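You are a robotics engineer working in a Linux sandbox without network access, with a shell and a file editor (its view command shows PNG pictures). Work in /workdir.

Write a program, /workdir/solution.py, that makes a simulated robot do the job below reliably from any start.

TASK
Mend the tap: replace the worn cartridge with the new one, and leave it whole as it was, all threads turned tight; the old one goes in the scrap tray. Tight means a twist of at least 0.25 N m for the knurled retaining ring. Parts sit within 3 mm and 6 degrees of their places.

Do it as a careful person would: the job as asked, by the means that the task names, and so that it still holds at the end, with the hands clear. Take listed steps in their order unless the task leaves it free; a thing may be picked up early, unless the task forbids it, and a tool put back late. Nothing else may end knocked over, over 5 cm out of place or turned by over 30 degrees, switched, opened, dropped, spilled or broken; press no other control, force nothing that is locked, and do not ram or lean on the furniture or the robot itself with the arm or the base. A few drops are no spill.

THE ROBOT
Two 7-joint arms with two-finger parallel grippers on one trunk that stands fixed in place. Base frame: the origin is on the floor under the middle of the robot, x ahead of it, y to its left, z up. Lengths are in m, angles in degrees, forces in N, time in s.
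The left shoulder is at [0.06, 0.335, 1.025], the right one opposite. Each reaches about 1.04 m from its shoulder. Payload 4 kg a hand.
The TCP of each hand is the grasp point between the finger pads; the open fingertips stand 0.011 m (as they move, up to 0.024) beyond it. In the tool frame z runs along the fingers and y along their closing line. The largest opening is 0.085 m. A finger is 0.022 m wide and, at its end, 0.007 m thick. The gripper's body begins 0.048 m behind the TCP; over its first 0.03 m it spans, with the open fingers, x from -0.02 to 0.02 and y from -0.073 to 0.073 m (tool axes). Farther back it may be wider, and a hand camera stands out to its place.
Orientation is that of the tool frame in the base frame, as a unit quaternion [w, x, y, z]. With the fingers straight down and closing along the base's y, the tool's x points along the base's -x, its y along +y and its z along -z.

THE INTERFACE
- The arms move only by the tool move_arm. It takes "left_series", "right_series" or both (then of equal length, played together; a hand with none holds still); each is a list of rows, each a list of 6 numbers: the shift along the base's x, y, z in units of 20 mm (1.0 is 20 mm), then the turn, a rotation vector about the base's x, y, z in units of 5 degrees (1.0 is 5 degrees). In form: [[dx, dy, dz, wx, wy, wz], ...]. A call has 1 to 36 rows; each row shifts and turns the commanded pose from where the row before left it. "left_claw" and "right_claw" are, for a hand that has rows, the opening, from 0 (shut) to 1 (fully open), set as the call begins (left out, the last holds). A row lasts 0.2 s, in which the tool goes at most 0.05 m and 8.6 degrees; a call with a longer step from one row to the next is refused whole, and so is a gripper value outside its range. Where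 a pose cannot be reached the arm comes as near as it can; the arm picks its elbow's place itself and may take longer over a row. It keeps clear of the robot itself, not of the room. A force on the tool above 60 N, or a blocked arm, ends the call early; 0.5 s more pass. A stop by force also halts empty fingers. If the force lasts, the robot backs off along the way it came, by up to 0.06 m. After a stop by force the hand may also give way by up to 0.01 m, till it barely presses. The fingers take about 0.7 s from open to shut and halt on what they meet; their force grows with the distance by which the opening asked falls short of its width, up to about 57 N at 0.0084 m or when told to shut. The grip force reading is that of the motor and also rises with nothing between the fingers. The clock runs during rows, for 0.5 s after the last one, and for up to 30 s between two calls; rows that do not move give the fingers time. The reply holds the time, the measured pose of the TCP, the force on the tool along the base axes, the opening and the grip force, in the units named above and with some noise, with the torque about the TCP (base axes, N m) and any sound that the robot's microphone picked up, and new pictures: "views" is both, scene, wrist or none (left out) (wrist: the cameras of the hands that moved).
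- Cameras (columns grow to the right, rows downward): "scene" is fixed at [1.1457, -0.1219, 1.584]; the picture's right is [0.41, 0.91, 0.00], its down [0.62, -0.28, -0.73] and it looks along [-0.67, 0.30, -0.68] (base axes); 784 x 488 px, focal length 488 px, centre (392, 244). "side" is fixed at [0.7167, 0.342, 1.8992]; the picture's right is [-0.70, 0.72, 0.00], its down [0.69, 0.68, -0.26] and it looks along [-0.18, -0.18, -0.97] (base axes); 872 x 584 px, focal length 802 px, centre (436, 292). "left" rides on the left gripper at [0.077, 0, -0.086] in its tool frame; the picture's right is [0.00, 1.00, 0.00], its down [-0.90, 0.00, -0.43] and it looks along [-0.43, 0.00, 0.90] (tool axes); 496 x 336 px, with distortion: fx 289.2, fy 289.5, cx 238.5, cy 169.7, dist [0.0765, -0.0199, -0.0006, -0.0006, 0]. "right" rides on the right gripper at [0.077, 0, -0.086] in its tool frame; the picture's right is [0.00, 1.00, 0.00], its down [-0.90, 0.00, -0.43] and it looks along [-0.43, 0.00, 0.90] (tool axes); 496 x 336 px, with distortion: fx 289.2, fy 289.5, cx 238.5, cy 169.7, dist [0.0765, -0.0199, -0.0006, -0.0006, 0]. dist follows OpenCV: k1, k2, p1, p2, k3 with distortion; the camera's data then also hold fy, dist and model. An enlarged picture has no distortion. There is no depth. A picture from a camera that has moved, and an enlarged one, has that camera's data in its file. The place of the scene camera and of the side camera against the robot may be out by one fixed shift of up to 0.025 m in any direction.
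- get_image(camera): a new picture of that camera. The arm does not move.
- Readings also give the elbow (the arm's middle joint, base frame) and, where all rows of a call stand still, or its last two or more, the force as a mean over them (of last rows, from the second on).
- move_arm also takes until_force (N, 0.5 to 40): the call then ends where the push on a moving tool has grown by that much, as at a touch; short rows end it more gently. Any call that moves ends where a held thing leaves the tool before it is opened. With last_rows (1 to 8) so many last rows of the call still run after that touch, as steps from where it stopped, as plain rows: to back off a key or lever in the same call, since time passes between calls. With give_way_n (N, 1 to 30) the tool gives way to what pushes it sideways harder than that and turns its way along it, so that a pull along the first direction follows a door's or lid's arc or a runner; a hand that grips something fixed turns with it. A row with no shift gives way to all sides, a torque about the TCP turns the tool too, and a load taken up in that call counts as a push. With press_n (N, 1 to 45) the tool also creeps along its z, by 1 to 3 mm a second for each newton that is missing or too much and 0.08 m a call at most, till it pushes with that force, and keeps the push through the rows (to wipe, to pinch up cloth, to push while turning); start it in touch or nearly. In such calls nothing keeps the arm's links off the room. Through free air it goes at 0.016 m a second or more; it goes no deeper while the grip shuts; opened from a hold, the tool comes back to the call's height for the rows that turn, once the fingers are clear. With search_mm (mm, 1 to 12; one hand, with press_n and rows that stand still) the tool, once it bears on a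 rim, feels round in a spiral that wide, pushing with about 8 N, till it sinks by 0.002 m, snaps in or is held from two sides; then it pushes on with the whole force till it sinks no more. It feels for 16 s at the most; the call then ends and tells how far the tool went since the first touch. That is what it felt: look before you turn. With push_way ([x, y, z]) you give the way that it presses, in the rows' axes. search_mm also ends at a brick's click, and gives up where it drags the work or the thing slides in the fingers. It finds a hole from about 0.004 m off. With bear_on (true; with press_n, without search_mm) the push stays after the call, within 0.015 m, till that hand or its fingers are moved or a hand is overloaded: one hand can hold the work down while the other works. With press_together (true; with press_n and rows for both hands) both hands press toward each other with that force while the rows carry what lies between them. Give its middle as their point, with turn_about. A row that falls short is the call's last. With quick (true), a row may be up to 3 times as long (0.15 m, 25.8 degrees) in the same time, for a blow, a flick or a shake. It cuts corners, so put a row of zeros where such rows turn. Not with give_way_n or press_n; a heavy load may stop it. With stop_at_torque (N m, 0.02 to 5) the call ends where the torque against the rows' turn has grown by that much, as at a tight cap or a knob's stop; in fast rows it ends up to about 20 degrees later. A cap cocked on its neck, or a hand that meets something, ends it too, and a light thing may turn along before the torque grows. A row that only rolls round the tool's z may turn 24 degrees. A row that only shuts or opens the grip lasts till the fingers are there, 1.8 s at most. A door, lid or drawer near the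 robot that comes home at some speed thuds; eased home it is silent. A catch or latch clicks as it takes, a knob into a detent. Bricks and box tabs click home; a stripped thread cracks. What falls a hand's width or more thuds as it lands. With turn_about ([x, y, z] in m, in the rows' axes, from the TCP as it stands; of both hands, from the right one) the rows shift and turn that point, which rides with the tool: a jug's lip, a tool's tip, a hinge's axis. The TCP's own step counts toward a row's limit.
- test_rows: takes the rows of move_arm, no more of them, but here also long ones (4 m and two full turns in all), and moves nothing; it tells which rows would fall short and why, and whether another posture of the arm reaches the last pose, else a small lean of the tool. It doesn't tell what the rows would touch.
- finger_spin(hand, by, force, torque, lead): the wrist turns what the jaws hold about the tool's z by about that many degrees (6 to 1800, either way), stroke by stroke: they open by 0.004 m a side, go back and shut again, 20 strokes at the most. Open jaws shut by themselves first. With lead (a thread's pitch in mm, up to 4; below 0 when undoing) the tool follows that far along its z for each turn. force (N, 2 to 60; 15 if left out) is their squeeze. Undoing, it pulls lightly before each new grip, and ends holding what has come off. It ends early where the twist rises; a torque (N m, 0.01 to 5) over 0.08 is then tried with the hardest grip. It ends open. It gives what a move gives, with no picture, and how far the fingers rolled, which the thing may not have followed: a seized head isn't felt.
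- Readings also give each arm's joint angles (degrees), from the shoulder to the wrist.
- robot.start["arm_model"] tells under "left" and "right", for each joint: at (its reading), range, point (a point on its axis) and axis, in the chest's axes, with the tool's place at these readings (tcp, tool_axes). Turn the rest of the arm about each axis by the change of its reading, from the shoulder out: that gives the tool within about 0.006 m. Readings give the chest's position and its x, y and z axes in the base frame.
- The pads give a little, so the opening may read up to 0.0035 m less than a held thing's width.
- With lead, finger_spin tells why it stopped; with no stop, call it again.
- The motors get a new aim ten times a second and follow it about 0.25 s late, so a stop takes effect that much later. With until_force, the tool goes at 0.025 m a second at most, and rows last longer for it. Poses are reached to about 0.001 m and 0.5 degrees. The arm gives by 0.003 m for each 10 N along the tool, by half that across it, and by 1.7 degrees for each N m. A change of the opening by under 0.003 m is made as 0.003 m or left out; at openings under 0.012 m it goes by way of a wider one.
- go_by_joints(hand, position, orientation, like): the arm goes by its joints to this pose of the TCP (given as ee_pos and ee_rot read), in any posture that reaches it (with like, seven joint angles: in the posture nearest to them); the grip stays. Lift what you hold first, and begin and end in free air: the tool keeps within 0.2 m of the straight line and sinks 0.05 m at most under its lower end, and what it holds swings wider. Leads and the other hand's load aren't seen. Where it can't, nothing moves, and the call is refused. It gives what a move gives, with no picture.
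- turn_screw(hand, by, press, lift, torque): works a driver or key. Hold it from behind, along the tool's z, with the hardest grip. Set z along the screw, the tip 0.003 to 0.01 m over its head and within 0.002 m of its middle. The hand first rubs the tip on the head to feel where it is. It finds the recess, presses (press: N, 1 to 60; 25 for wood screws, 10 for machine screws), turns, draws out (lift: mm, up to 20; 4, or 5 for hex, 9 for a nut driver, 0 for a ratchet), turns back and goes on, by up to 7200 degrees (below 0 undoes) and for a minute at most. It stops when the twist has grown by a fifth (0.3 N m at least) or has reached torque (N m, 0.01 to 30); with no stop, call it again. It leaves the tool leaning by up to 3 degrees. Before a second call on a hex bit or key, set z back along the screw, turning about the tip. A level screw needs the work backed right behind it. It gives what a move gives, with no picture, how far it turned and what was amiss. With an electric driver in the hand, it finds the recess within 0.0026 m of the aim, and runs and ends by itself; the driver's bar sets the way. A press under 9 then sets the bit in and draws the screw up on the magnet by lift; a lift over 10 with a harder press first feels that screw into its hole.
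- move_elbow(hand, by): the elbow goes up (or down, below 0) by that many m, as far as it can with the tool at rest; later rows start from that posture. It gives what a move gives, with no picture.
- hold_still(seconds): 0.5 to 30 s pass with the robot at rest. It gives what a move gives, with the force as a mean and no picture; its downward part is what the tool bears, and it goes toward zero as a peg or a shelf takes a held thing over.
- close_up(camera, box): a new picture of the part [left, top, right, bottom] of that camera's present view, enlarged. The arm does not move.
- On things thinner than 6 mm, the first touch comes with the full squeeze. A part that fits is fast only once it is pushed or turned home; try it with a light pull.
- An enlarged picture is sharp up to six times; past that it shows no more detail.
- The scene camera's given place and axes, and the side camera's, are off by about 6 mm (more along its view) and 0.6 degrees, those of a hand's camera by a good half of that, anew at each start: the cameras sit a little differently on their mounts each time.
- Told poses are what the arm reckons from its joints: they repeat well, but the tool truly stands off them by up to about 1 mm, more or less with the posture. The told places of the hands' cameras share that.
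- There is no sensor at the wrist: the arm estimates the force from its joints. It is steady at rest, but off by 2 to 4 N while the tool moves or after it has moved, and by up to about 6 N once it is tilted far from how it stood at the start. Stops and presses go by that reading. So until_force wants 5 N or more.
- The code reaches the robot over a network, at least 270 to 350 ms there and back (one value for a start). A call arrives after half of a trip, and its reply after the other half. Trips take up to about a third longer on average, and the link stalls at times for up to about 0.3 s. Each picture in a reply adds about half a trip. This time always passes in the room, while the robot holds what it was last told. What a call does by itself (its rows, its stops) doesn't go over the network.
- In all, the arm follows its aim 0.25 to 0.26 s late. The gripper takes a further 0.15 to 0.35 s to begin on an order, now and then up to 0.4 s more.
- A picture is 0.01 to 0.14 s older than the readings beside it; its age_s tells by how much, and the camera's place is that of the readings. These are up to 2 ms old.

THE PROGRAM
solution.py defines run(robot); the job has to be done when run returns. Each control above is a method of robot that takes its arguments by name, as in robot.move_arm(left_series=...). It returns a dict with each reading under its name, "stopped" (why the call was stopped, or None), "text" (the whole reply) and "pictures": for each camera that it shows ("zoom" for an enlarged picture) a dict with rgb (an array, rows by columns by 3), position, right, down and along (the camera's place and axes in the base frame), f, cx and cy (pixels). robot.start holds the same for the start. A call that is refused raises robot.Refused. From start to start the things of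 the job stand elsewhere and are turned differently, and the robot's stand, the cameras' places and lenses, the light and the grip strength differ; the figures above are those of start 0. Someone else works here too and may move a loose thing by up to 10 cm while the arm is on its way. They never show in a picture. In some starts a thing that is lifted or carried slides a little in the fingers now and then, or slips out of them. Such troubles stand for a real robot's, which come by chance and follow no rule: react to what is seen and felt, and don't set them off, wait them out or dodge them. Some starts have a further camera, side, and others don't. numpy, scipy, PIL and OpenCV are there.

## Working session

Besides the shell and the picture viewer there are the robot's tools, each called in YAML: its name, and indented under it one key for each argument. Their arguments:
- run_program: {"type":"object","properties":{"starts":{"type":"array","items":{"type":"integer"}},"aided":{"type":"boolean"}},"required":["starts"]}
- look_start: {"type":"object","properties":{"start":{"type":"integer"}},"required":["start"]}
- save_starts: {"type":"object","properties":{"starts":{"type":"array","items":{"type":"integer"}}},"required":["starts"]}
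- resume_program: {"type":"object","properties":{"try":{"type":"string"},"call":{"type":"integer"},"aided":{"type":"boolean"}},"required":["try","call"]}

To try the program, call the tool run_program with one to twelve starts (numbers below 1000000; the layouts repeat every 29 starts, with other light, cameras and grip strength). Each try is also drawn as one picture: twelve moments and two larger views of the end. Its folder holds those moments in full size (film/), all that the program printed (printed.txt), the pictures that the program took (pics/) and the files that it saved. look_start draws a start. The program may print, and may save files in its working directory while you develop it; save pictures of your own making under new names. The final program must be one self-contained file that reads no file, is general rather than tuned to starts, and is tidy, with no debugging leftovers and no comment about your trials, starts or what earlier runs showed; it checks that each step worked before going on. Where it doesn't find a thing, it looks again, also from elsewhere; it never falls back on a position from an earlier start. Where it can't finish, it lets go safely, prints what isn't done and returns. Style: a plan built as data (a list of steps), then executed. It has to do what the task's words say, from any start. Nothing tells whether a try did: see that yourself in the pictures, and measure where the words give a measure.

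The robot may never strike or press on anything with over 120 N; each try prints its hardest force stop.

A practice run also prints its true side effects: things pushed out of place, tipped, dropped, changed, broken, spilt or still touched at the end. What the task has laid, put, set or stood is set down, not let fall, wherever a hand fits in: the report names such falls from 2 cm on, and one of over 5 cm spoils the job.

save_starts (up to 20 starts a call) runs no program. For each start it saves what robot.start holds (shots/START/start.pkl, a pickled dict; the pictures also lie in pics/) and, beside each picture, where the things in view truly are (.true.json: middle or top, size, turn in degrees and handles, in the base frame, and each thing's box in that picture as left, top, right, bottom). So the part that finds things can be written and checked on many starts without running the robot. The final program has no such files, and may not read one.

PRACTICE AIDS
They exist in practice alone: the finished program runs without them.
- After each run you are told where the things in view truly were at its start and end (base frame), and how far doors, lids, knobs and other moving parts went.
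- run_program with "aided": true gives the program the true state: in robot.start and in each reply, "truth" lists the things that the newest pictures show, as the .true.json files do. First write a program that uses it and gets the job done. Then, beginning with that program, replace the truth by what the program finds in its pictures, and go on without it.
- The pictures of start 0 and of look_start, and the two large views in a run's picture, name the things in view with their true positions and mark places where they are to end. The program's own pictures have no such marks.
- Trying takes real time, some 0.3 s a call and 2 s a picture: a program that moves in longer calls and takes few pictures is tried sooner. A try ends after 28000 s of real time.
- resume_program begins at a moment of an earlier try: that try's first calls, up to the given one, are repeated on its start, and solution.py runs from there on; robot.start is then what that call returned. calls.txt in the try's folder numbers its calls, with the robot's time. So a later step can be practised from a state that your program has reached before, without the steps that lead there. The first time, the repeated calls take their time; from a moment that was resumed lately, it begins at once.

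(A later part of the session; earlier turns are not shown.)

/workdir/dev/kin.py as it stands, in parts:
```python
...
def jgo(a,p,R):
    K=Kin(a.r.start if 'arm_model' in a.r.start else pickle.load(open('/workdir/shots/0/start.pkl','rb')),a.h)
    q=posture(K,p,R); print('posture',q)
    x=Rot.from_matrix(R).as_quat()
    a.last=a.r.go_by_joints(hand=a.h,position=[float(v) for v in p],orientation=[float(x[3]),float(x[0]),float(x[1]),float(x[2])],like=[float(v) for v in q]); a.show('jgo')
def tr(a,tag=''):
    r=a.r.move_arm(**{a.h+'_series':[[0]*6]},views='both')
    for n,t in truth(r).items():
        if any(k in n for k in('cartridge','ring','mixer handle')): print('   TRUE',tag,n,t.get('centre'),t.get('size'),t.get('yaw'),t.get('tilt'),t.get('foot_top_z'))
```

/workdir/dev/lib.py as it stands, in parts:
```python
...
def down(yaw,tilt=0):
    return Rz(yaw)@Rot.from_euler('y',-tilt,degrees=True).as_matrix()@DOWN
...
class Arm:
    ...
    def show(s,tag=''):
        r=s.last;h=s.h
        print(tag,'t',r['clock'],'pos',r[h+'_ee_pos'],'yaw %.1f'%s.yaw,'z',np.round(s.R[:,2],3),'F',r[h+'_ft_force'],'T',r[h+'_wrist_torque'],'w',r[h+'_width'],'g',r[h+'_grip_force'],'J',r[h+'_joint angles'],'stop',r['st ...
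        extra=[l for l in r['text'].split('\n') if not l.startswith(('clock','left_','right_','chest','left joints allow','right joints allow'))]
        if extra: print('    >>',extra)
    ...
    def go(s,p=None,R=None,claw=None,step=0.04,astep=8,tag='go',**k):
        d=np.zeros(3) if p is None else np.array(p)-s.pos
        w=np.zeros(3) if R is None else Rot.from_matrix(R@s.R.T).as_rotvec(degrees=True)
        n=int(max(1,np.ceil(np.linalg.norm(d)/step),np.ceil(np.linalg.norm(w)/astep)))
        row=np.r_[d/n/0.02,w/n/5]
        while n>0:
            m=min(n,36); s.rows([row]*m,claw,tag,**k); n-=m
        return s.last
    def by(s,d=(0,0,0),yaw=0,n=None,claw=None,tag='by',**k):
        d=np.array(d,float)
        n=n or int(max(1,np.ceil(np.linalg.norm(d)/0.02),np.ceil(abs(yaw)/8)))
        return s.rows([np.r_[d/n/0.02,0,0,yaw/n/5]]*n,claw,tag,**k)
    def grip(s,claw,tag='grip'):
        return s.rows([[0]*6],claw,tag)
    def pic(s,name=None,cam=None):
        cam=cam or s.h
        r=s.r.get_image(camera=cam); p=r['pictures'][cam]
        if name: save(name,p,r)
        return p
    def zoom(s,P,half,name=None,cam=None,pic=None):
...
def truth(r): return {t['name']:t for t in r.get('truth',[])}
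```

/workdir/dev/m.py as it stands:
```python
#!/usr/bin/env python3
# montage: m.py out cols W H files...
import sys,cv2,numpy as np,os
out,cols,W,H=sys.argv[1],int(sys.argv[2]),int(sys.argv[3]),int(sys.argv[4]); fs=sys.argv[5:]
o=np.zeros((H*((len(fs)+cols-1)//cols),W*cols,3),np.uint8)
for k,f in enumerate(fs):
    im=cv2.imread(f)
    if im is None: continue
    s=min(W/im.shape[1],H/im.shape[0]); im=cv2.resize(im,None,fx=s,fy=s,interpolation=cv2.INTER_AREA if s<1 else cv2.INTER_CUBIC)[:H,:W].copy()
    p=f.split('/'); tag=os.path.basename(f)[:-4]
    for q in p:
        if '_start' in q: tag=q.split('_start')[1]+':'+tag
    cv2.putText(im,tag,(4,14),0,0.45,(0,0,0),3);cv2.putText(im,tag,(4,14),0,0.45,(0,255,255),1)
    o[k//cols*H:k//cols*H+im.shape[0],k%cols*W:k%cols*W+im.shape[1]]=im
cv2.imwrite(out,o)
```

```bash
cd /workdir; d=$(ls -d runs/* | tail -1); cut -c1-220 $d/printed.txt; cd $d; ../../dev/m.py /tmp/v/a.png 3 520 350 my_{hgrip,hup,scene_hup,hdown,nohandle,znohandle,scene_nohandle}.png
```

```text
posture [ 1.25759285e+01  2.57517789e+01 -4.75846295e-02  6.32192947e+01
  1.84077577e-02  9.10279525e+01  7.73651431e+01]
jgo t 4.5 pos [0.5448, 0.2203, 1.1] yaw 89.9 z [ 0.     0.003 -1.   ] F [-0.1, -0.2, -0.5] T [-0.06, -0.21, 0.19] w 0.0853 g 0.0 J [12.3, 25.8, -0.7, 63.2, 0.3, 91.1, 77.3] stop None
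go t 5.9 pos [0.5451, 0.2201, 0.9999] yaw 89.8 z [-0.001  0.001 -1.   ] F [-0.7, -2.5, -0.6] T [0.36, -0.42, 0.12] w 0.0644 g 0.1 J [11.8, 27.8, -1.4, 78.4, 0.8, 73.8, 76.9] stop None
grip t 7.9 pos [0.5449, 0.22, 1.0002] yaw 90.2 z [ 0. -0. -1.] F [-1.8, -2.1, -1.7] T [0.28, -0.57, 0.14] w 0.04 g 33.5 J [11.8, 27.7, -1.4, 78.5, 0.7, 73.8, 76.6] stop None
pull t 9.3 pos [0.5449, 0.22, 1.0002] yaw 90.2 z [ 0. -0. -1.] F [-0.9, -2.4, -5.9] T [0.26, -0.58, 0.13] w 0.04 g 32.9 J [11.8, 27.7, -1.4, 78.5, 0.7, 73.8, 76.6] stop None
pull t 10.4 pos [0.5449, 0.22, 1.0002] yaw 90.2 z [ 0. -0. -1.] F [-1.1, -2.6, -11.8] T [0.25, -0.61, 0.13] w 0.04 g 32.4 J [11.8, 27.7, -1.4, 78.5, 0.7, 73.9, 76.6] stop None
pull t 11.4 pos [0.5449, 0.22, 1.0002] yaw 90.2 z [-0.001  0.001 -1.   ] F [-1.3, -2.8, -17.2] T [0.26, -0.62, 0.14] w 0.04 g 32.6 J [11.8, 27.7, -1.4, 78.5, 0.7, 73.9, 76.6] stop None
pull t 12.4 pos [0.5455, 0.2199, 1.0117] yaw 90.2 z [ 0.006  0.    -1.   ] F [-4.2, -2.2, 0.7] T [0.33, -0.17, 0.13] w 0.04 g 32.5 J [11.8, 27.2, -1.4, 77.2, 0.7, 75.4, 76.6] stop None
    >> ['heard: pop']
pull t 13.3 pos [0.5452, 0.22, 1.0123] yaw 90.2 z [ 0.003  0.    -1.   ] F [-3.8, -2.7, -2.0] T [0.36, -0.26, 0.13] w 0.04 g 32.8 J [11.8, 27.2, -1.4, 77.1, 0.7, 75.5, 76.6] stop None
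pull t 15.1 pos [0.5456, 0.22, 1.0112] yaw 90.2 z [-0.     0.003 -1.   ] F [-0.8, 0.1, 0.2] T [-0.03, -0.35, 0.17] w 0.04 g 32.7 J [11.8, 27.4, -1.4, 77.0, 0.7, 75.7, 76.6] stop None
pull t 16.8 pos [0.5453, 0.2199, 1.0138] yaw 90.2 z [-0.     0.003 -1.   ] F [-0.8, 0.1, -1.3] T [-0.05, -0.37, 0.04] w 0.04 g 32.8 J [11.8, 27.3, -1.4, 76.6, 0.7, 76.1, 76.6] stop None
pull t 17.8 pos [0.5455, 0.2198, 1.0159] yaw 90.2 z [-0.     0.003 -1.   ] F [0.0, -0.5, -2.5] T [0.02, -0.25, 0.01] w 0.04 g 33.1 J [11.8, 27.2, -1.4, 76.4, 0.7, 76.4, 76.6] stop None
pull t 18.8 pos [0.5456, 0.22, 1.0177] yaw 90.2 z [-0.     0.003 -1.   ] F [0.4, -2.0, -2.7] T [0.24, -0.17, -0.01] w 0.04 g 32.5 J [11.8, 27.2, -1.4, 76.1, 0.7, 76.7, 76.6] stop None
pull t 19.8 pos [0.5454, 0.22, 1.0195] yaw 90.2 z [-0.     0.003 -1.   ] F [0.2, -1.9, -2.5] T [0.18, -0.18, 0.0] w 0.04 g 32.2 J [11.8, 27.1, -1.5, 75.9, 0.7, 77.0, 76.6] stop None
by t 21.0 pos [0.5452, 0.2202, 1.0506] yaw 90.2 z [-0.     0.003 -1.   ] F [0.5, -1.1, -0.7] T [0.14, -0.08, -0.08] w 0.04 g 32.6 J [11.7, 26.3, -1.6, 71.4, 0.8, 82.3, 76.6] stop None
   TRUE  new cartridge [0.479, 0.098, 0.885] [0.035, 0.035, 0.071] -163.0 0 [0.85, 0.921]
   TRUE  knurled retaining ring [0.545, 0.22, 0.962] [0.051, 0.051, 0.02] -90.0 0 [0.952, 0.972]
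   TRUE  mixer handle [0.546, 0.241, 1.041] [0.082, 0.04, 0.034] -90.0 0 [1.024, 1.058]
   TRUE  worn cartridge [0.545, 0.22, 0.963] [0.035, 0.035, 0.071] -90.0 0 [0.928, 0.999]
go t 25.5 pos [0.485, 0.38, 1.0496] yaw 90.2 z [ 0. -0. -1.] F [1.0, -1.8, -1.2] T [0.24, -0.12, 0.03] w 0.04 g 32.7 J [-6.1, 16.7, 1.1, 85.9, -0.4, 77.4, 97.1] stop None
go t 27.1 pos [0.4808, 0.3814, 0.8956] yaw 90.4 z [ 0.05  -0.001 -0.999] F [-14.3, -0.5, 13.1] T [0.32, -1.96, 0.37] w 0.04 g 32.4 J [-6.3, 24.0, 1.6, 106.7, -1.6, 46.5, 98.5] stop None
by t 28.5 pos [0.482, 0.3819, 0.8925] yaw 90.5 z [ 0.052 -0.004 -0.999] F [0.3, -0.8, -1.4] T [0.24, -0.15, 0.08] w 0.04 g 32.9 J [-6.6, 24.2, 1.4, 107.0, -1.7, 45.9, 98.5] stop stopped in row 3 (left hand): the force on
    >> ["stopped in row 3 (left hand): the force on the tool changed by as much as was asked; the commanded pose now lies on the row's line, as far along as the tool got"]
grip t 30.1 pos [0.4783, 0.3818, 0.8909] yaw 90.5 z [ 0.051 -0.003 -0.999] F [-6.2, -0.2, -2.7] T [0.18, -0.38, 0.14] w 0.0673 g 0.1 J [-6.6, 24.0, 1.4, 107.7, -1.7, 45.4, 98.6] stop None
by t 32.1 pos [0.4823, 0.3816, 0.9838] yaw 90.6 z [ 0.054 -0.003 -0.999] F [-0.8, -1.5, -1.4] T [0.14, -0.28, 0.05] w 0.068 g 0.2 J [-6.8, 17.2, 1.1, 98.0, -1.0, 61.7, 97.7] stop None
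   TRUE  new cartridge [0.479, 0.098, 0.885] [0.035, 0.035, 0.071] -163.0 0 [0.85, 0.921]
   TRUE  knurled retaining ring [0.544, 0.223, 0.962] [0.051, 0.051, 0.02] -94.0 0 [0.952, 0.972]
   TRUE  mixer handle [0.479, 0.394, 0.867] [0.082, 0.04, 0.034] -83.0 0 [0.85, 0.884]
   TRUE  worn cartridge [0.544, 0.223, 0.963] [0.035, 0.035, 0.071] -94.0 0 [0.928, 0.999]
go t 34.9 pos [0.4849, 0.3798, 1.06] yaw 90.7 z [ 0.057 -0.003 -0.998] F [0.2, 1.7, -1.6] T [-0.19, -0.15, -0.01] w 0.068 g 0.0 J [-6.6, 14.1, 0.8, 87.6, -0.8, 75.1, 97.0] stop None
go t 37.5 pos [0.5448, 0.2209, 1.0594] yaw 90.7 z [ 0.054 -0.003 -0.999] F [-1.5, 0.2, -0.3] T [0.04, -0.25, 0.14] w 0.068 g 0.0 J [10.3, 23.8, -4.1, 73.9, 2.3, 79.3, 75.0] stop None
go t 41.4 pos [0.5451, 0.2189, 0.9751] yaw 90.7 z [ 0.054 -0.003 -0.999] F [-0.1, 0.0, -0.3] T [0.04, -0.08, 0.06] w 0.068 g 0.2 J [11.6, 26.8, -2.3, 85.0, 1.8, 65.2, 75.1] stop None
spin t 53.7 pos [0.5431, 0.2262, 0.9754] yaw -89.3 z [ 0.038 -0.001 -0.999] F [1.1, -1.3, -0.1] T [0.36, 0.03, 0.07] w 0.0641 g 0.0 J [35.7, 29.6, 37.3, 85.5, -18.7, 69.0, -86.5] stop None
    >> ['fingers rolled: -180.0', 'strokes: 2']
   TRUE  new cartridge [0.479, 0.098, 0.885] [0.035, 0.035, 0.071] -163.0 0 [0.85, 0.921]
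   TRUE  knurled retaining ring [0.544, 0.223, 0.962] [0.051, 0.051, 0.02] 84.0 0 [0.952, 0.972]
   TRUE  mixer handle [0.479, 0.394, 0.867] [0.082, 0.04, 0.034] -83.0 0 [0.85, 0.884]
   TRUE  worn cartridge [0.544, 0.223, 0.963] [0.035, 0.035, 0.071] -94.0 0 [0.928, 0.999]
```

View /tmp/v/a.png

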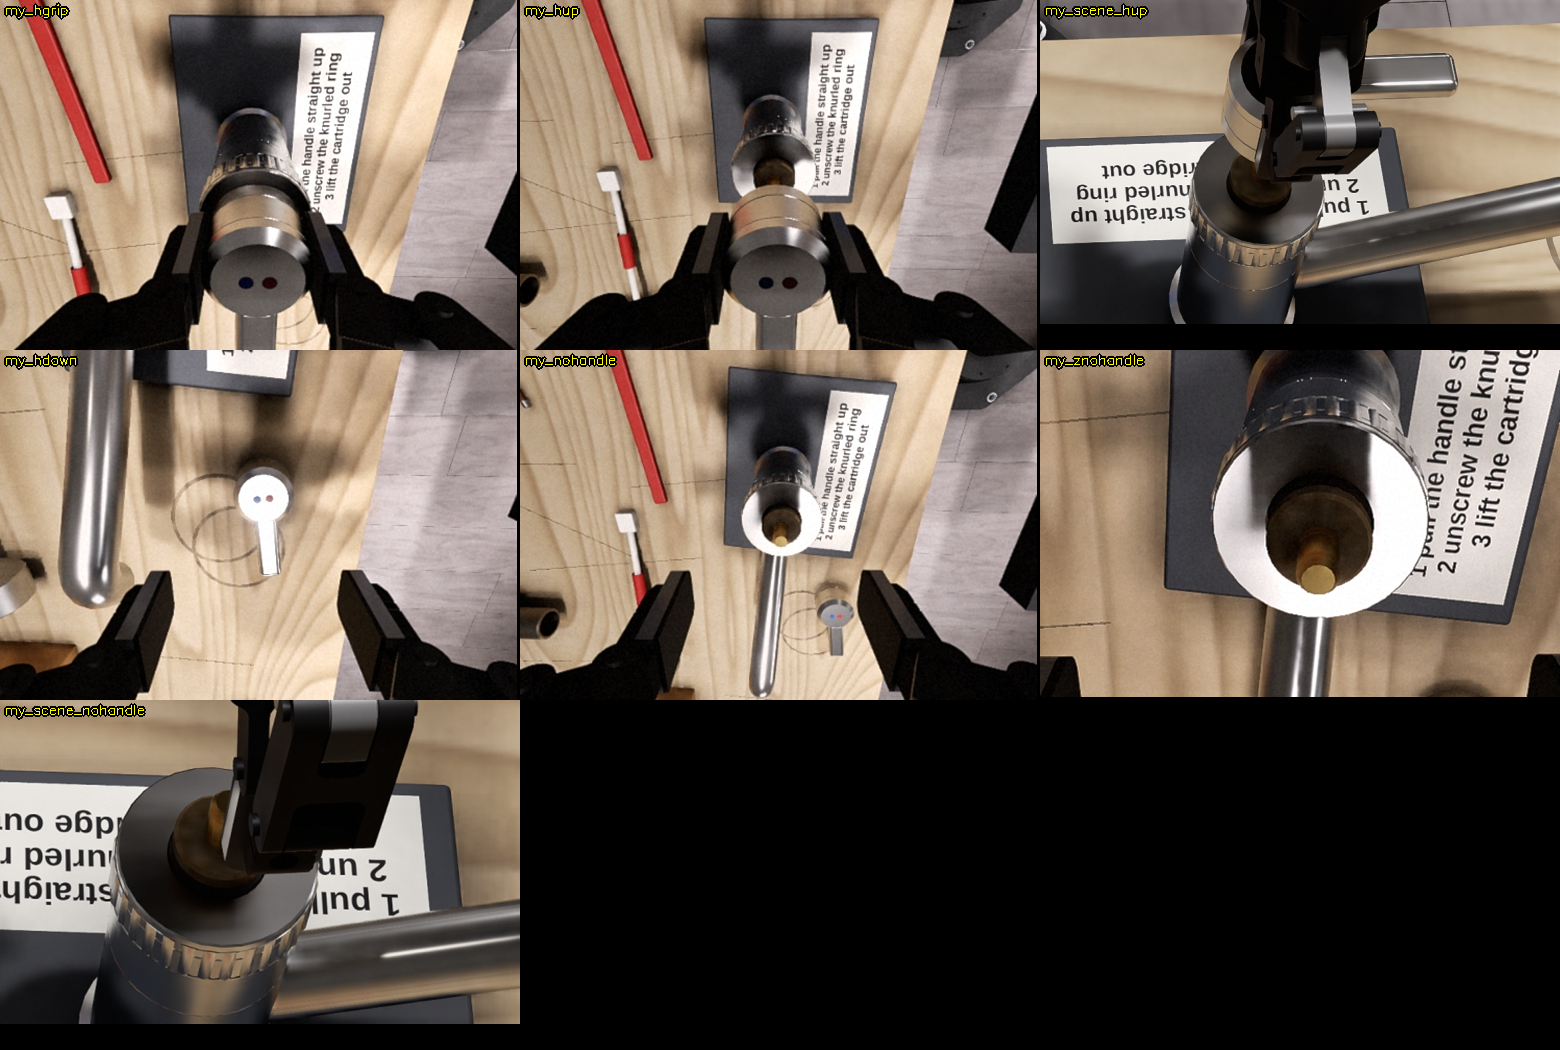

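```bash
cd /workdir; cat > dev/e2.py <<'E'
def run(robot):
    T=truth(robot.start)
    a=Arm(robot,'left')
    ring=np.array(T['knurled retaining ring']['centre']); x,y=ring[:2]
    D=down(90)
    jgo(a,[x,y,1.10],D)
    a.go([x,y,1.000],D,claw=0.75)
    a.grip(0)
    a.by([0,0,0.02],n=10,tag='pull')
    a.go([x,y,1.06],D)
    hx,hy=0.62,0.08
    a.go([hx,hy,1.06],D); a.go([hx,hy,0.89],D)
    a.by([0,0,-0.025],until_force=6,n=20); a.grip(0.8); a.by([0,0,0.09]); p=a.pic('hdown'); tr(a)
    a.go([hx,hy,1.06],D); a.go([x,y,1.06],D)
    a.go([x,y,0.975],D,claw=0.8)
    for i in range(8):
        a.last=robot.finger_spin(hand='left',by=-360,force=30,lead=-1.5); a.show('spin'); tr(a)
        if a.last['stopped']: break
    a.pic('ringoff')
E
cat dev/lib.py dev/kin.py dev/e2.py > solution.py
```

```text
(no output)
```

run_program:
  starts: [8]
  aided: true

```text
start 8: the program ran to its end; ended at 165 s after 24 calls; force stops 0; side effects: mixer tap ring is still touched; picture: runs/005_start8/film.png
truly, at the start (base frame, m): new cartridge middle [0.479, 0.098, 0.885], turned -163.0 degrees; knurled retaining ring middle [0.545, 0.22, 0.962], turned -90.0 degrees; mixer handle middle [0.545, 0.241, 0.991], turned -90.0 degrees; mixer tap scrap top [0.577, -0.049, 0.854], turned -99.0 degrees; scrap tray middle [0.577, -0.049, 0.864], turned -99.0 degrees; mixer tap middle [0.53, 0.271, 0.912], turned -90.0 degrees; vice jaw middle [0.77, -0.121, 0.931], slid to 0.03 (shut 0.0, open 0.06); flat pencil middle [0.681, 0.171, 0.853], turned -82.0 degrees; vice handle middle [0.77, -0.204, 0.925], turned to 1800.0 degrees (shut 0.0, open 3600.0)
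truly, at the end (base frame, m): new cartridge middle [0.479, 0.098, 0.885], turned -163.0 degrees; knurled retaining ring middle [0.545, 0.22, 0.971], turned -169.0 degrees; mixer handle middle [0.621, 0.102, 0.867], turned -91.0 degrees; worn cartridge middle [0.545, 0.22, 0.963], turned -90.0 degrees; mixer tap scrap top [0.577, -0.049, 0.854], turned -99.0 degrees; mixer tap middle [0.53, 0.271, 0.912], turned -90.0 degrees; flat pencil middle [0.681, 0.171, 0.853], turned -82.0 degrees; 13 amp plug fuse middle [0.78, 0.16, 0.853], turned -70.0 degrees; handles drawer middle [0.65, 0.263, 0.723], slid to 0.0 (shut 0.0, open 0.359); spotlight with spliced lead middle [0.701, 0.369, 0.88], turned -86.0 degrees; scrap tray middle [0.577, -0.049, 0.864], turned -99.0 degrees; abrasives drawer middle [0.65, 0.263, 0.61], slid to 0.0 (shut 0.0, open 0.359); vice jaw middle [0.77, -0.121, 0.931], slid to 0.03 (shut 0.0, open 0.06); vice handle middle [0.77, -0.204, 0.925], turned to 1800.0 degrees (shut 0.0, open 3600.0); water hammer damper middle [0.49, 0.655, 0.896], turned -90.0 degrees; heat gun middle [0.899, 0.452, 0.879], turned 180.0 degrees
truly, parts that move: vice jaw slides from 0 (shut) to 60 (open) mm: 30 at the start, 30 to 30 on the way, 30 at the end; vice handle turns from 0 (shut) to 3600 (open) degrees: 1800 at the start, 1800 to 1800 on the way, 1800 at the end; handles drawer slides from 0 (shut) to 359 (open) mm: 0 at the start, 0 to 0 on the way, 0 at the end; abrasives drawer slides from 0 (shut) to 359 (open) mm: 0 at the start, 0 to 0 on the way, 0 at the end
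os [0.5447, 0.219, 0.9769] yaw -90.5 z [ 0.     0.003 -1.   ] F [-0.7, -1.2, -1.1] T [0.11, -0.16, 0.14] w 0.0641 g 0.1 J [34.5, 31.1, 35.5, 82.3, -18.2, 72.4, -86.9] stop None
    >> ['fingers rolled: -360.0', 'strokes: 3']
   TRUE  new cartridge [0.479, 0.098, 0.885] [0.035, 0.035, 0.071] -163.0 0 [0.85, 0.921]
   TRUE  knurled retaining ring [0.545, 0.22, 0.963] [0.051, 0.051, 0.02] -90.0 0 [0.953, 0.973]
   TRUE  mixer handle [0.621, 0.102, 0.867] [0.082, 0.04, 0.034] -91.0 0 [0.85, 0.884]
   TRUE  worn cartridge [0.545, 0.22, 0.963] [0.035, 0.035, 0.071] -90.0 0 [0.928, 0.999]
spin t 98.5 pos [0.5447, 0.2201, 0.9786] yaw -90.2 z [-0.001  0.007 -1.   ] F [-0.4, -1.2, -0.7] T [0.12, -0.21, 0.16] w 0.0641 g 0.0 J [32.4, 30.5, 31.9, 81.9, -15.9, 72.3, -89.0] stop None
    >> ['fingers rolled: -360.0', 'strokes: 4']
   TRUE  new cartridge [0.479, 0.098, 0.885] [0.035, 0.035, 0.071] -163.0 0 [0.85, 0.921]
   TRUE  knurled retaining ring [0.545, 0.22, 0.965] [0.051, 0.051, 0.02] -90.0 0 [0.955, 0.975]
   TRUE  mixer handle [0.621, 0.102, 0.867] [0.082, 0.04, 0.034] -91.0 0 [0.85, 0.884]
   TRUE  worn cartridge [0.545, 0.22, 0.963] [0.035, 0.035, 0.071] -90.0 0 [0.928, 0.999]
spin t 139.2 pos [0.5449, 0.2202, 0.9801] yaw -90.0 z [-0.013  0.007 -1.   ] F [-0.9, -1.3, -1.0] T [0.15, -0.44, 0.04] w 0.0641 g 0.1 J [32.4, 31.1, 32.6, 80.9, -16.5, 73.8, -88.7] stop None
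    >> ['fingers rolled: -360.0', 'strokes: 4']
   TRUE  new cartridge [0.479, 0.098, 0.885] [0.035, 0.035, 0.071] -163.0 0 [0.85, 0.921]
   TRUE  knurled retaining ring [0.545, 0.22, 0.966] [0.051, 0.051, 0.02] -90.0 0 [0.956, 0.976]
   TRUE  mixer handle [0.621, 0.102, 0.867] [0.082, 0.04, 0.034] -91.0 0 [0.85, 0.884]
   TRUE  worn cartridge [0.545, 0.22, 0.963] [0.035, 0.035, 0.071] -90.0 0 [0.928, 0.999]
spin t 162.8 pos [0.5449, 0.2203, 0.9856] yaw 10.2 z [-0.014  0.001 -1.   ] F [-0.2, -0.8, -2.0] T [0.22, -0.18, -0.06] w 0.0508 g 32.1 J [47.8, 40.0, 65.5, 80.9, -35.9, 82.6, -172.9] stop it has come off its thread and is still held
    >> ['fingers rolled: -280.0', 'strokes: 3', 'stopped: it has come off its thread and is still held']
   TRUE  new cartridge [0.479, 0.098, 0.885] [0.035, 0.035, 0.071] -163.0 0 [0.85, 0.921]
   TRUE  knurled retaining ring [0.545, 0.22, 0.971] [0.051, 0.051, 0.02] -169.0 1 [0.961, 0.982]
   TRUE  mixer handle [0.621, 0.102, 0.867] [0.082, 0.04, 0.034] -91.0 0 [0.85, 0.884]
   TRUE  worn cartridge [0.545, 0.22, 0.963] [0.035, 0.035, 0.071] -90.0 0 [0.928, 0.999]
```

```bash
cd /workdir; d=$(ls -d runs/* | tail -1); cut -c1-220 $d/printed.txt | grep -v 'new cart\|mixer handle'; tail -3 $d/calls.txt
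```

```text
posture [ 1.25759285e+01  2.57517789e+01 -4.75846295e-02  6.32192947e+01
  1.84077577e-02  9.10279525e+01  7.73651431e+01]
jgo t 4.5 pos [0.5448, 0.2203, 1.1] yaw 89.9 z [ 0.     0.003 -1.   ] F [-0.1, -0.2, -0.5] T [-0.06, -0.21, 0.19] w 0.0853 g 0.0 J [12.3, 25.8, -0.7, 63.2, 0.3, 91.1, 77.3] stop None
go t 5.9 pos [0.5451, 0.2201, 0.9999] yaw 89.8 z [-0.001  0.001 -1.   ] F [-0.7, -2.5, -0.6] T [0.36, -0.42, 0.12] w 0.0644 g 0.1 J [11.8, 27.8, -1.4, 78.4, 0.8, 73.8, 76.9] stop None
grip t 7.9 pos [0.5449, 0.22, 1.0002] yaw 90.2 z [ 0. -0. -1.] F [-1.8, -2.1, -1.7] T [0.28, -0.57, 0.14] w 0.04 g 33.5 J [11.8, 27.7, -1.4, 78.5, 0.7, 73.8, 76.6] stop None
pull t 10.7 pos [0.5456, 0.2199, 1.0207] yaw 90.2 z [ 0.001  0.001 -1.   ] F [-1.0, -2.0, -1.3] T [0.31, -0.36, -0.15] w 0.04 g 32.7 J [11.8, 27.1, -1.4, 75.8, 0.7, 77.1, 76.6] stop None
    >> ['heard: pop']
go t 11.7 pos [0.5446, 0.2201, 1.0594] yaw 90.2 z [-0.001  0.001 -1.   ] F [-1.6, -0.6, -0.8] T [0.04, -0.31, 0.16] w 0.04 g 32.5 J [11.7, 26.1, -1.6, 70.1, 0.8, 83.9, 76.6] stop None
go t 13.3 pos [0.6201, 0.0792, 1.06] yaw 89.8 z [-0.    -0.006 -1.   ] F [0.0, -1.3, -0.9] T [-0.04, -0.13, 0.09] w 0.04 g 32.8 J [23.2, 46.2, -2.3, 34.1, 1.4, 99.6, 65.7] stop None
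go t 15.1 pos [0.6202, 0.0807, 0.8896] yaw 89.7 z [ 0.     0.003 -1.   ] F [0.1, -1.6, -2.8] T [0.23, -0.03, 0.04] w 0.04 g 32.4 J [23.2, 48.9, -1.5, 60.2, 1.3, 71.0, 65.7] stop None
by t 18.7 pos [0.6205, 0.0811, 0.8761] yaw 89.7 z [-0.001  0.001 -1.   ] F [0.3, 0.2, 0.9] T [-0.08, -0.02, 0.12] w 0.04 g 32.6 J [23.1, 49.6, -1.6, 61.3, 1.4, 69.2, 65.6] stop stopped in row 14 (left hand): the force on
    >> ["stopped in row 14 (left hand): the force on the tool changed by as much as was asked; the commanded pose now lies on the row's line, as far along as the tool got"]
grip t 20.1 pos [0.6205, 0.0812, 0.8762] yaw 89.7 z [-0.001  0.001 -1.   ] F [0.3, 0.1, 0.7] T [-0.06, -0.01, 0.12] w 0.068 g 0.0 J [23.1, 49.6, -1.6, 61.3, 1.4, 69.2, 65.6] stop None
by t 21.9 pos [0.6202, 0.0812, 0.9653] yaw 89.7 z [-0.001  0.001 -1.   ] F [-0.2, -0.8, -1.4] T [0.13, -0.1, 0.05] w 0.068 g 0.0 J [23.0, 46.0, -2.1, 51.9, 1.6, 82.3, 65.6] stop None
   TRUE  knurled retaining ring [0.545, 0.22, 0.962] [0.051, 0.051, 0.02] -90.0 0 [0.952, 0.972]
   TRUE  worn cartridge [0.545, 0.22, 0.963] [0.035, 0.035, 0.071] -90.0 0 [0.928, 0.999]
go t 25.2 pos [0.6195, 0.0797, 1.0606] yaw 90.3 z [-0.     0.003 -1.   ] F [-1.1, -1.5, -0.3] T [0.2, -0.21, 0.09] w 0.068 g 0.0 J [23.4, 46.2, -2.1, 33.9, 1.6, 99.9, 65.1] stop None
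go t 27.5 pos [0.5459, 0.2194, 1.0605] yaw 90.2 z [ 0.    -0.006 -1.   ] F [-1.8, -0.7, 0.5] T [0.08, -0.41, -0.1] w 0.068 g 0.0 J [10.4, 26.2, -3.4, 69.8, 1.2, 83.9, 76.2] stop None
go t 29.7 pos [0.5449, 0.2208, 0.9748] yaw 89.8 z [ 0.  0. -1.] F [0.1, -0.7, 0.5] T [0.13, -0.14, 0.15] w 0.068 g 0.1 J [11.2, 28.8, -2.1, 81.6, 1.1, 69.6, 76.7] stop None
spin t 57.8 pos [0.5447, 0.219, 0.9769] yaw -90.5 z [ 0.     0.003 -1.   ] F [-0.7, -1.2, -1.1] T [0.11, -0.16, 0.14] w 0.0641 g 0.1 J [34.5, 31.1, 35.5, 82.3, -18.2, 72.4, -86.9] stop None
    >> ['fingers rolled: -360.0', 'strokes: 3']
   TRUE  knurled retaining ring [0.545, 0.22, 0.963] [0.051, 0.051, 0.02] -90.0 0 [0.953, 0.973]
   TRUE  worn cartridge [0.545, 0.22, 0.963] [0.035, 0.035, 0.071] -90.0 0 [0.928, 0.999]
spin t 98.5 pos [0.5447, 0.2201, 0.9786] yaw -90.2 z [-0.001  0.007 -1.   ] F [-0.4, -1.2, -0.7] T [0.12, -0.21, 0.16] w 0.0641 g 0.0 J [32.4, 30.5, 31.9, 81.9, -15.9, 72.3, -89.0] stop None
    >> ['fingers rolled: -360.0', 'strokes: 4']
   TRUE  knurled retaining ring [0.545, 0.22, 0.965] [0.051, 0.051, 0.02] -90.0 0 [0.955, 0.975]
   TRUE  worn cartridge [0.545, 0.22, 0.963] [0.035, 0.035, 0.071] -90.0 0 [0.928, 0.999]
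spin t 139.2 pos [0.5449, 0.2202, 0.9801] yaw -90.0 z [-0.013  0.007 -1.   ] F [-0.9, -1.3, -1.0] T [0.15, -0.44, 0.04] w 0.0641 g 0.1 J [32.4, 31.1, 32.6, 80.9, -16.5, 73.8, -88.7] stop None
    >> ['fingers rolled: -360.0', 'strokes: 4']
   TRUE  knurled retaining ring [0.545, 0.22, 0.966] [0.051, 0.051, 0.02] -90.0 0 [0.956, 0.976]
   TRUE  worn cartridge [0.545, 0.22, 0.963] [0.035, 0.035, 0.071] -90.0 0 [0.928, 0.999]
spin t 162.8 pos [0.5449, 0.2203, 0.9856] yaw 10.2 z [-0.014  0.001 -1.   ] F [-0.2, -0.8, -2.0] T [0.22, -0.18, -0.06] w 0.0508 g 32.1 J [47.8, 40.0, 65.5, 80.9, -35.9, 82.6, -172.9] stop it has come off its thread and 
    >> ['fingers rolled: -280.0', 'strokes: 3', 'stopped: it has come off its thread and is still held']
   TRUE  knurled retaining ring [0.545, 0.22, 0.971] [0.051, 0.051, 0.02] -169.0 1 [0.961, 0.982]
   TRUE  worn cartridge [0.545, 0.22, 0.963] [0.035, 0.035, 0.071] -90.0 0 [0.928, 0.999]
22 162.8 s finger_spin
23 163.8 s move_arm
24 164.4 s get_image
```

```bash
cd /workdir; cat > dev/e3.py <<'E'
def run(robot):
    print(list(robot.start))
    a=Arm(robot,'left'); x,y=0.545,0.22
    D=down(90)
    a.by([0,0,0.01],n=5); a.by([0,0,0.05],n=5); a.pic('ringup'); a.zoom([x,y,0.99],0.06,'scene_ringup',cam='scene')
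    a.go([x,y,1.06],D)
    rx,ry=0.46,0.0
    a.go([rx,ry,1.06],D); a.go([rx,ry,0.888],D); a.pic('ringheld')
    a.by([0,0,-0.025],until_force=6,n=20); a.grip(0.85); a.by([0,0,0.07]); p=a.pic('rdown'); a.zoom([rx,ry,0.86],0.04,'zrdown',pic=p); tr(a)
    a.go([rx,ry,1.06],D); a.go([x,y,1.06],D); p=a.pic('noring'); a.zoom([x,y,0.975],0.04,'znoring',pic=p)
    a.go([x,y,0.994],D,claw=0.5); a.grip(0); a.pic('oldgrip')
    for i in range(4): a.by([0,0,0.003],tag='pull')
    a.go([x,y,1.07],D); a.pic('oldup'); a.zoom([x,y,0.99],0.06,'scene_oldup',cam='scene');tr(a)
    a.go([0.577,-0.049,1.02],D)
    a.go([0.577,-0.049,0.93],D)
    a.by([0,0,-0.025],until_force=6,n=20); a.grip(0.6); a.by([0,0,0.07]); p=a.pic('olddown'); tr(a)
    a.go([0.55,0.0,1.05],D); a.go([x,y,1.05],D); p=a.pic('empty'); a.zoom([x,y,0.965],0.04,'zempty',pic=p)
    a.go([x,y+0.07,1.02],D); p=a.pic('empty2'); a.zoom([x,y,0.955],0.04,'zempty2',pic=p)
    a.zoom([x,y,0.96],0.04,'scene_empty',cam='scene')
E
cat dev/lib.py dev/kin.py dev/e3.py > solution.py
```

```text
(no output)
```

resume_program:
  try: "005_start8"
  call: 24
  aided: true

```text
start 8: the program crashed; ended at 183 s after 14 calls; force stops 0; side effects: none; picture: runs/006_start8/film.png
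truly, at the start (base frame, m): new cartridge middle [0.479, 0.098, 0.885], turned -163.0 degrees; knurled retaining ring middle [0.545, 0.22, 0.962], turned -90.0 degrees; mixer handle middle [0.545, 0.241, 0.991], turned -90.0 degrees; mixer tap scrap top [0.577, -0.049, 0.854], turned -99.0 degrees; scrap tray middle [0.577, -0.049, 0.864], turned -99.0 degrees; mixer tap middle [0.53, 0.271, 0.912], turned -90.0 degrees; vice jaw middle [0.77, -0.121, 0.931], slid to 0.03 (shut 0.0, open 0.06); flat pencil middle [0.681, 0.171, 0.853], turned -82.0 degrees; vice handle middle [0.77, -0.204, 0.925], turned to 1800.0 degrees (shut 0.0, open 3600.0)
truly, at the end (base frame, m): new cartridge middle [0.479, 0.098, 0.885], turned -163.0 degrees; knurled retaining ring middle [0.541, 0.22, 0.976], turned -154.0 degrees; mixer handle middle [0.621, 0.102, 0.867], turned -91.0 degrees; worn cartridge middle [0.545, 0.22, 0.963], turned -90.0 degrees; mixer tap scrap top [0.577, -0.049, 0.854], turned -99.0 degrees; mixer tap middle [0.53, 0.271, 0.912], turned -90.0 degrees; flat pencil middle [0.681, 0.171, 0.853], turned -82.0 degrees; 13 amp plug fuse middle [0.78, 0.16, 0.853], turned -70.0 degrees; spotlight with spliced lead middle [0.701, 0.369, 0.88], turned -86.0 degrees; scrap tray middle [0.577, -0.049, 0.864], turned -99.0 degrees; handles drawer middle [0.65, 0.263, 0.723], slid to 0.0 (shut 0.0, open 0.359); vice jaw middle [0.77, -0.121, 0.931], slid to 0.03 (shut 0.0, open 0.06); vice handle middle [0.77, -0.204, 0.925], turned to 1800.0 degrees (shut 0.0, open 3600.0)
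truly, parts that move: vice jaw slides from 0 (shut) to 60 (open) mm: 30 at the start, 30 to 30 on the way, 30 at the end; vice handle turns from 0 (shut) to 3600 (open) degrees: 1800 at the start, 1800 to 1800 on the way, 1800 at the end; handles drawer slides from 0 (shut) to 359 (open) mm: 0 at the start, 0 to 0 on the way, 0 at the end; abrasives drawer slides from 0 (shut) to 359 (open) mm: 0 at the start, 0 to 0 on the way, 0 at the end
 out of reach, approached as far as the arm can: row 3 (row 3: joint 6, 7 at its end (1 is at the shoulder); short by 0.001 m and 3.0 degrees)']
go t 172.4 pos [0.5437, 0.2198, 1.0485] yaw 31.1 z [-0.005 -0.005 -1.   ] F [-0.1, 1.7, -1.5] T [-0.22, -0.15, 0.13] w 0.0508 g 32.8 J [49.1, 61.4, 112.1, 73.5, -65.9, 117.3, -175.2] stop None
    >> ['left hand out of reach, approached as far as the arm can: row 1 (row 1: joint 6, 7 at its end (1 is at the shoulder); short by 0.029 m and 7.0 degrees)']
go t 173.4 pos [0.5418, 0.2189, 1.0462] yaw 31.6 z [-0.005 -0.004 -1.   ] F [0.4, -0.3, -1.2] T [0.12, -0.14, 0.15] w 0.0508 g 32.5 J [49.5, 61.7, 112.3, 74.2, -65.8, 117.1, -175.4] stop None
    >> ['left hand out of reach, approached as far as the arm can: row 1 (row 1: joint 6, 7 at its end (1 is at the shoulder); short by 0.033 m and 7.0 degrees)']
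by t 178.7 pos [0.5422, 0.2181, 1.0225] yaw 31.5 z [-0.005 -0.005 -1.   ] F [-0.3, 0.5, -0.9] T [-0.14, -0.22, 0.23] w 0.0508 g 32.6 J [51.0, 61.9, 108.9, 77.5, -64.6, 112.8, -175.1] stop None
grip t 180.3 pos [0.5422, 0.2181, 1.0226] yaw 31.5 z [-0.005 -0.005 -1.   ] F [-0.3, 0.4, -0.2] T [-0.14, -0.22, 0.22] w 0.072 g 0.0 J [51.0, 61.9, 108.9, 77.5, -64.6, 112.8, -175.1] stop None
by t 181.7 pos [0.541, 0.2203, 1.0568] yaw 31.1 z [ 0.005 -0.003 -1.   ] F [-0.9, -0.7, -0.8] T [0.01, -0.27, 0.06] w 0.072 g 0.1 J [49.6, 60.6, 112.8, 73.5, -65.3, 117.4, -175.2] stop None
    >> ['left hand out of reach, approached as far as the arm can: row 3 (row 3: joint 6, 7 at its end (1 is at the shoulder); short by 0.019 m and 0.0 degrees)']
Traceback (most recent call last):
  File "solution.py", line 129, in run
    a.by([0,0,-0.025],until_force=6,n=20); a.grip(0.85); a.by([0,0,0.07]); p=a.pic('rdown'); a.zoom([rx,ry,0.86],0.04,'zrdown',pic=p); tr(a)
                                                                                             ~~~~~~^^^^^^^^^^^^^^^^^^^^^^^^^^^^^^^^^^
  File "solution.py", line 62, in zoom
    r=s.r.close_up(camera=cam,box=box); p=r['pictures']['zoom']
Refused: -98 is not a number from 0 to 336
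```

```bash
cd /workdir; d=$(ls -d runs/* | tail -1); cut -c1-190 $d/printed.txt | grep -v 'new cart\|mixer handle\|>> ."stopped in'; tail -1 $d/calls.txt; cd $d; ../../dev/m.py /tmp/v/a.png 4 400 270 my_{ringup,scene_ringup,ringheld,rdown,zrdown,noring,znoring,oldgrip,oldup,scene_oldup,olddown,empty,zempty,empty2,zempty2,scene_empty}.png
```

```text
['stopped', 'text', 'clock', 'left_ee_pos', 'left_ee_rot', 'left_ft_force', 'left_wrist_torque', 'left_width', 'left_grip_force', 'left_joint angles', 'left_elbow', 'right_ee_pos', 'right_ee
by t 166.4 pos [0.545, 0.2201, 0.9958] yaw 10.2 z [-0.014  0.001 -1.   ] F [-0.9, -2.0, -0.4] T [0.24, -0.21, -0.05] w 0.0508 g 32.5 J [48.2, 40.0, 67.1, 79.7, -36.3, 84.5, -172.7] stop None
by t 168.4 pos [0.545, 0.2204, 1.0455] yaw 10.3 z [-0.014  0.001 -1.   ] F [0.4, -0.6, -2.3] T [0.06, -0.08, -0.1] w 0.0508 g 32.5 J [48.4, 39.2, 71.7, 72.9, -36.6, 93.0, -173.4] stop None
go t 171.4 pos [0.5446, 0.2201, 1.0486] yaw 31.0 z [-0.005 -0.004 -1.   ] F [-0.9, -1.2, -2.4] T [0.15, -0.31, 0.14] w 0.0508 g 32.5 J [48.9, 61.5, 112.1, 73.2, -66.1, 117.4, -175.2] stop No
    >> ['left hand out of reach, approached as far as the arm can: row 3 (row 3: joint 6, 7 at its end (1 is at the shoulder); short by 0.001 m and 3.0 degrees)']
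go t 172.4 pos [0.5437, 0.2198, 1.0485] yaw 31.1 z [-0.005 -0.005 -1.   ] F [-0.1, 1.7, -1.5] T [-0.22, -0.15, 0.13] w 0.0508 g 32.8 J [49.1, 61.4, 112.1, 73.5, -65.9, 117.3, -175.2] stop No
    >> ['left hand out of reach, approached as far as the arm can: row 1 (row 1: joint 6, 7 at its end (1 is at the shoulder); short by 0.029 m and 7.0 degrees)']
go t 173.4 pos [0.5418, 0.2189, 1.0462] yaw 31.6 z [-0.005 -0.004 -1.   ] F [0.4, -0.3, -1.2] T [0.12, -0.14, 0.15] w 0.0508 g 32.5 J [49.5, 61.7, 112.3, 74.2, -65.8, 117.1, -175.4] stop Non
    >> ['left hand out of reach, approached as far as the arm can: row 1 (row 1: joint 6, 7 at its end (1 is at the shoulder); short by 0.033 m and 7.0 degrees)']
by t 178.7 pos [0.5422, 0.2181, 1.0225] yaw 31.5 z [-0.005 -0.005 -1.   ] F [-0.3, 0.5, -0.9] T [-0.14, -0.22, 0.23] w 0.0508 g 32.6 J [51.0, 61.9, 108.9, 77.5, -64.6, 112.8, -175.1] stop No
grip t 180.3 pos [0.5422, 0.2181, 1.0226] yaw 31.5 z [-0.005 -0.005 -1.   ] F [-0.3, 0.4, -0.2] T [-0.14, -0.22, 0.22] w 0.072 g 0.0 J [51.0, 61.9, 108.9, 77.5, -64.6, 112.8, -175.1] stop No
by t 181.7 pos [0.541, 0.2203, 1.0568] yaw 31.1 z [ 0.005 -0.003 -1.   ] F [-0.9, -0.7, -0.8] T [0.01, -0.27, 0.06] w 0.072 g 0.1 J [49.6, 60.6, 112.8, 73.5, -65.3, 117.4, -175.2] stop None
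    >> ['left hand out of reach, approached as far as the arm can: row 3 (row 3: joint 6, 7 at its end (1 is at the shoulder); short by 0.019 m and 0.0 degrees)']
Traceback (most recent call last):
  File "solution.py", line 129, in run
    a.by([0,0,-0.025],until_force=6,n=20); a.grip(0.85); a.by([0,0,0.07]); p=a.pic('rdown'); a.zoom([rx,ry,0.86],0.04,'zrdown',pic=p); tr(a)
                                                                                             ~~~~~~^^^^^^^^^^^^^^^^^^^^^^^^^^^^^^^^^^
  File "solution.py", line 62, in zoom
    r=s.r.close_up(camera=cam,box=box); p=r['pictures']['zoom']
Refused: -98 is not a number from 0 to 336
37 182.0 s get_image[ WARN:0@0.032] global loadsave.cpp:275 findDecoder imread_('my_zrdown.png'): can't open/read file: check file path/integrity
[ WARN:0@0.032] global loadsave.cpp:275 findDecoder imread_('my_noring.png'): can't open/read file: check file path/integrity
[ WARN:0@0.032] global loadsave.cpp:275 findDecoder imread_('my_znoring.png'): can't open/read file: check file path/integrity
[ WARN:0@0.032] global loadsave.cpp:275 findDecoder imread_('my_oldgrip.png'): can't open/read file: check file path/integrity
[ WARN:0@0.032] global loadsave.cpp:275 findDecoder imread_('my_oldup.png'): can't open/read file: check file path/integrity
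[ WARN:0@0.032] global loadsave.cpp:275 findDecoder imread_('my_scene_oldup.png'): can't open/read file: check file path/integrity
[ WARN:0@0.032] global loadsave.cpp:275 findDecoder imread_('my_olddown.png'): can't open/read file: check file path/integrity
[ WARN:0@0.032] global loadsave.cpp:275 findDecoder imread_('my_empty.png'): can't open/read file: check file path/integrity
[ WARN:0@0.032] global loadsave.cpp:275 findDecoder imread_('my_zempty.png'): can't open/read file: check file path/integrity
[ WARN:0@0.032] global loadsave.cpp:275 findDecoder imread_('my_empty2.png'): can't open/read file: check file path/integrity
[ WARN:0@0.032] global loadsave.cpp:275 findDecoder imread_('my_zempty2.png'): can't open/read file: check file path/integrity
[ WARN:0@0.032] global loadsave.cpp:275 findDecoder imread_('my_scene_empty.png'): can't open/read file: check file path/integrity
```

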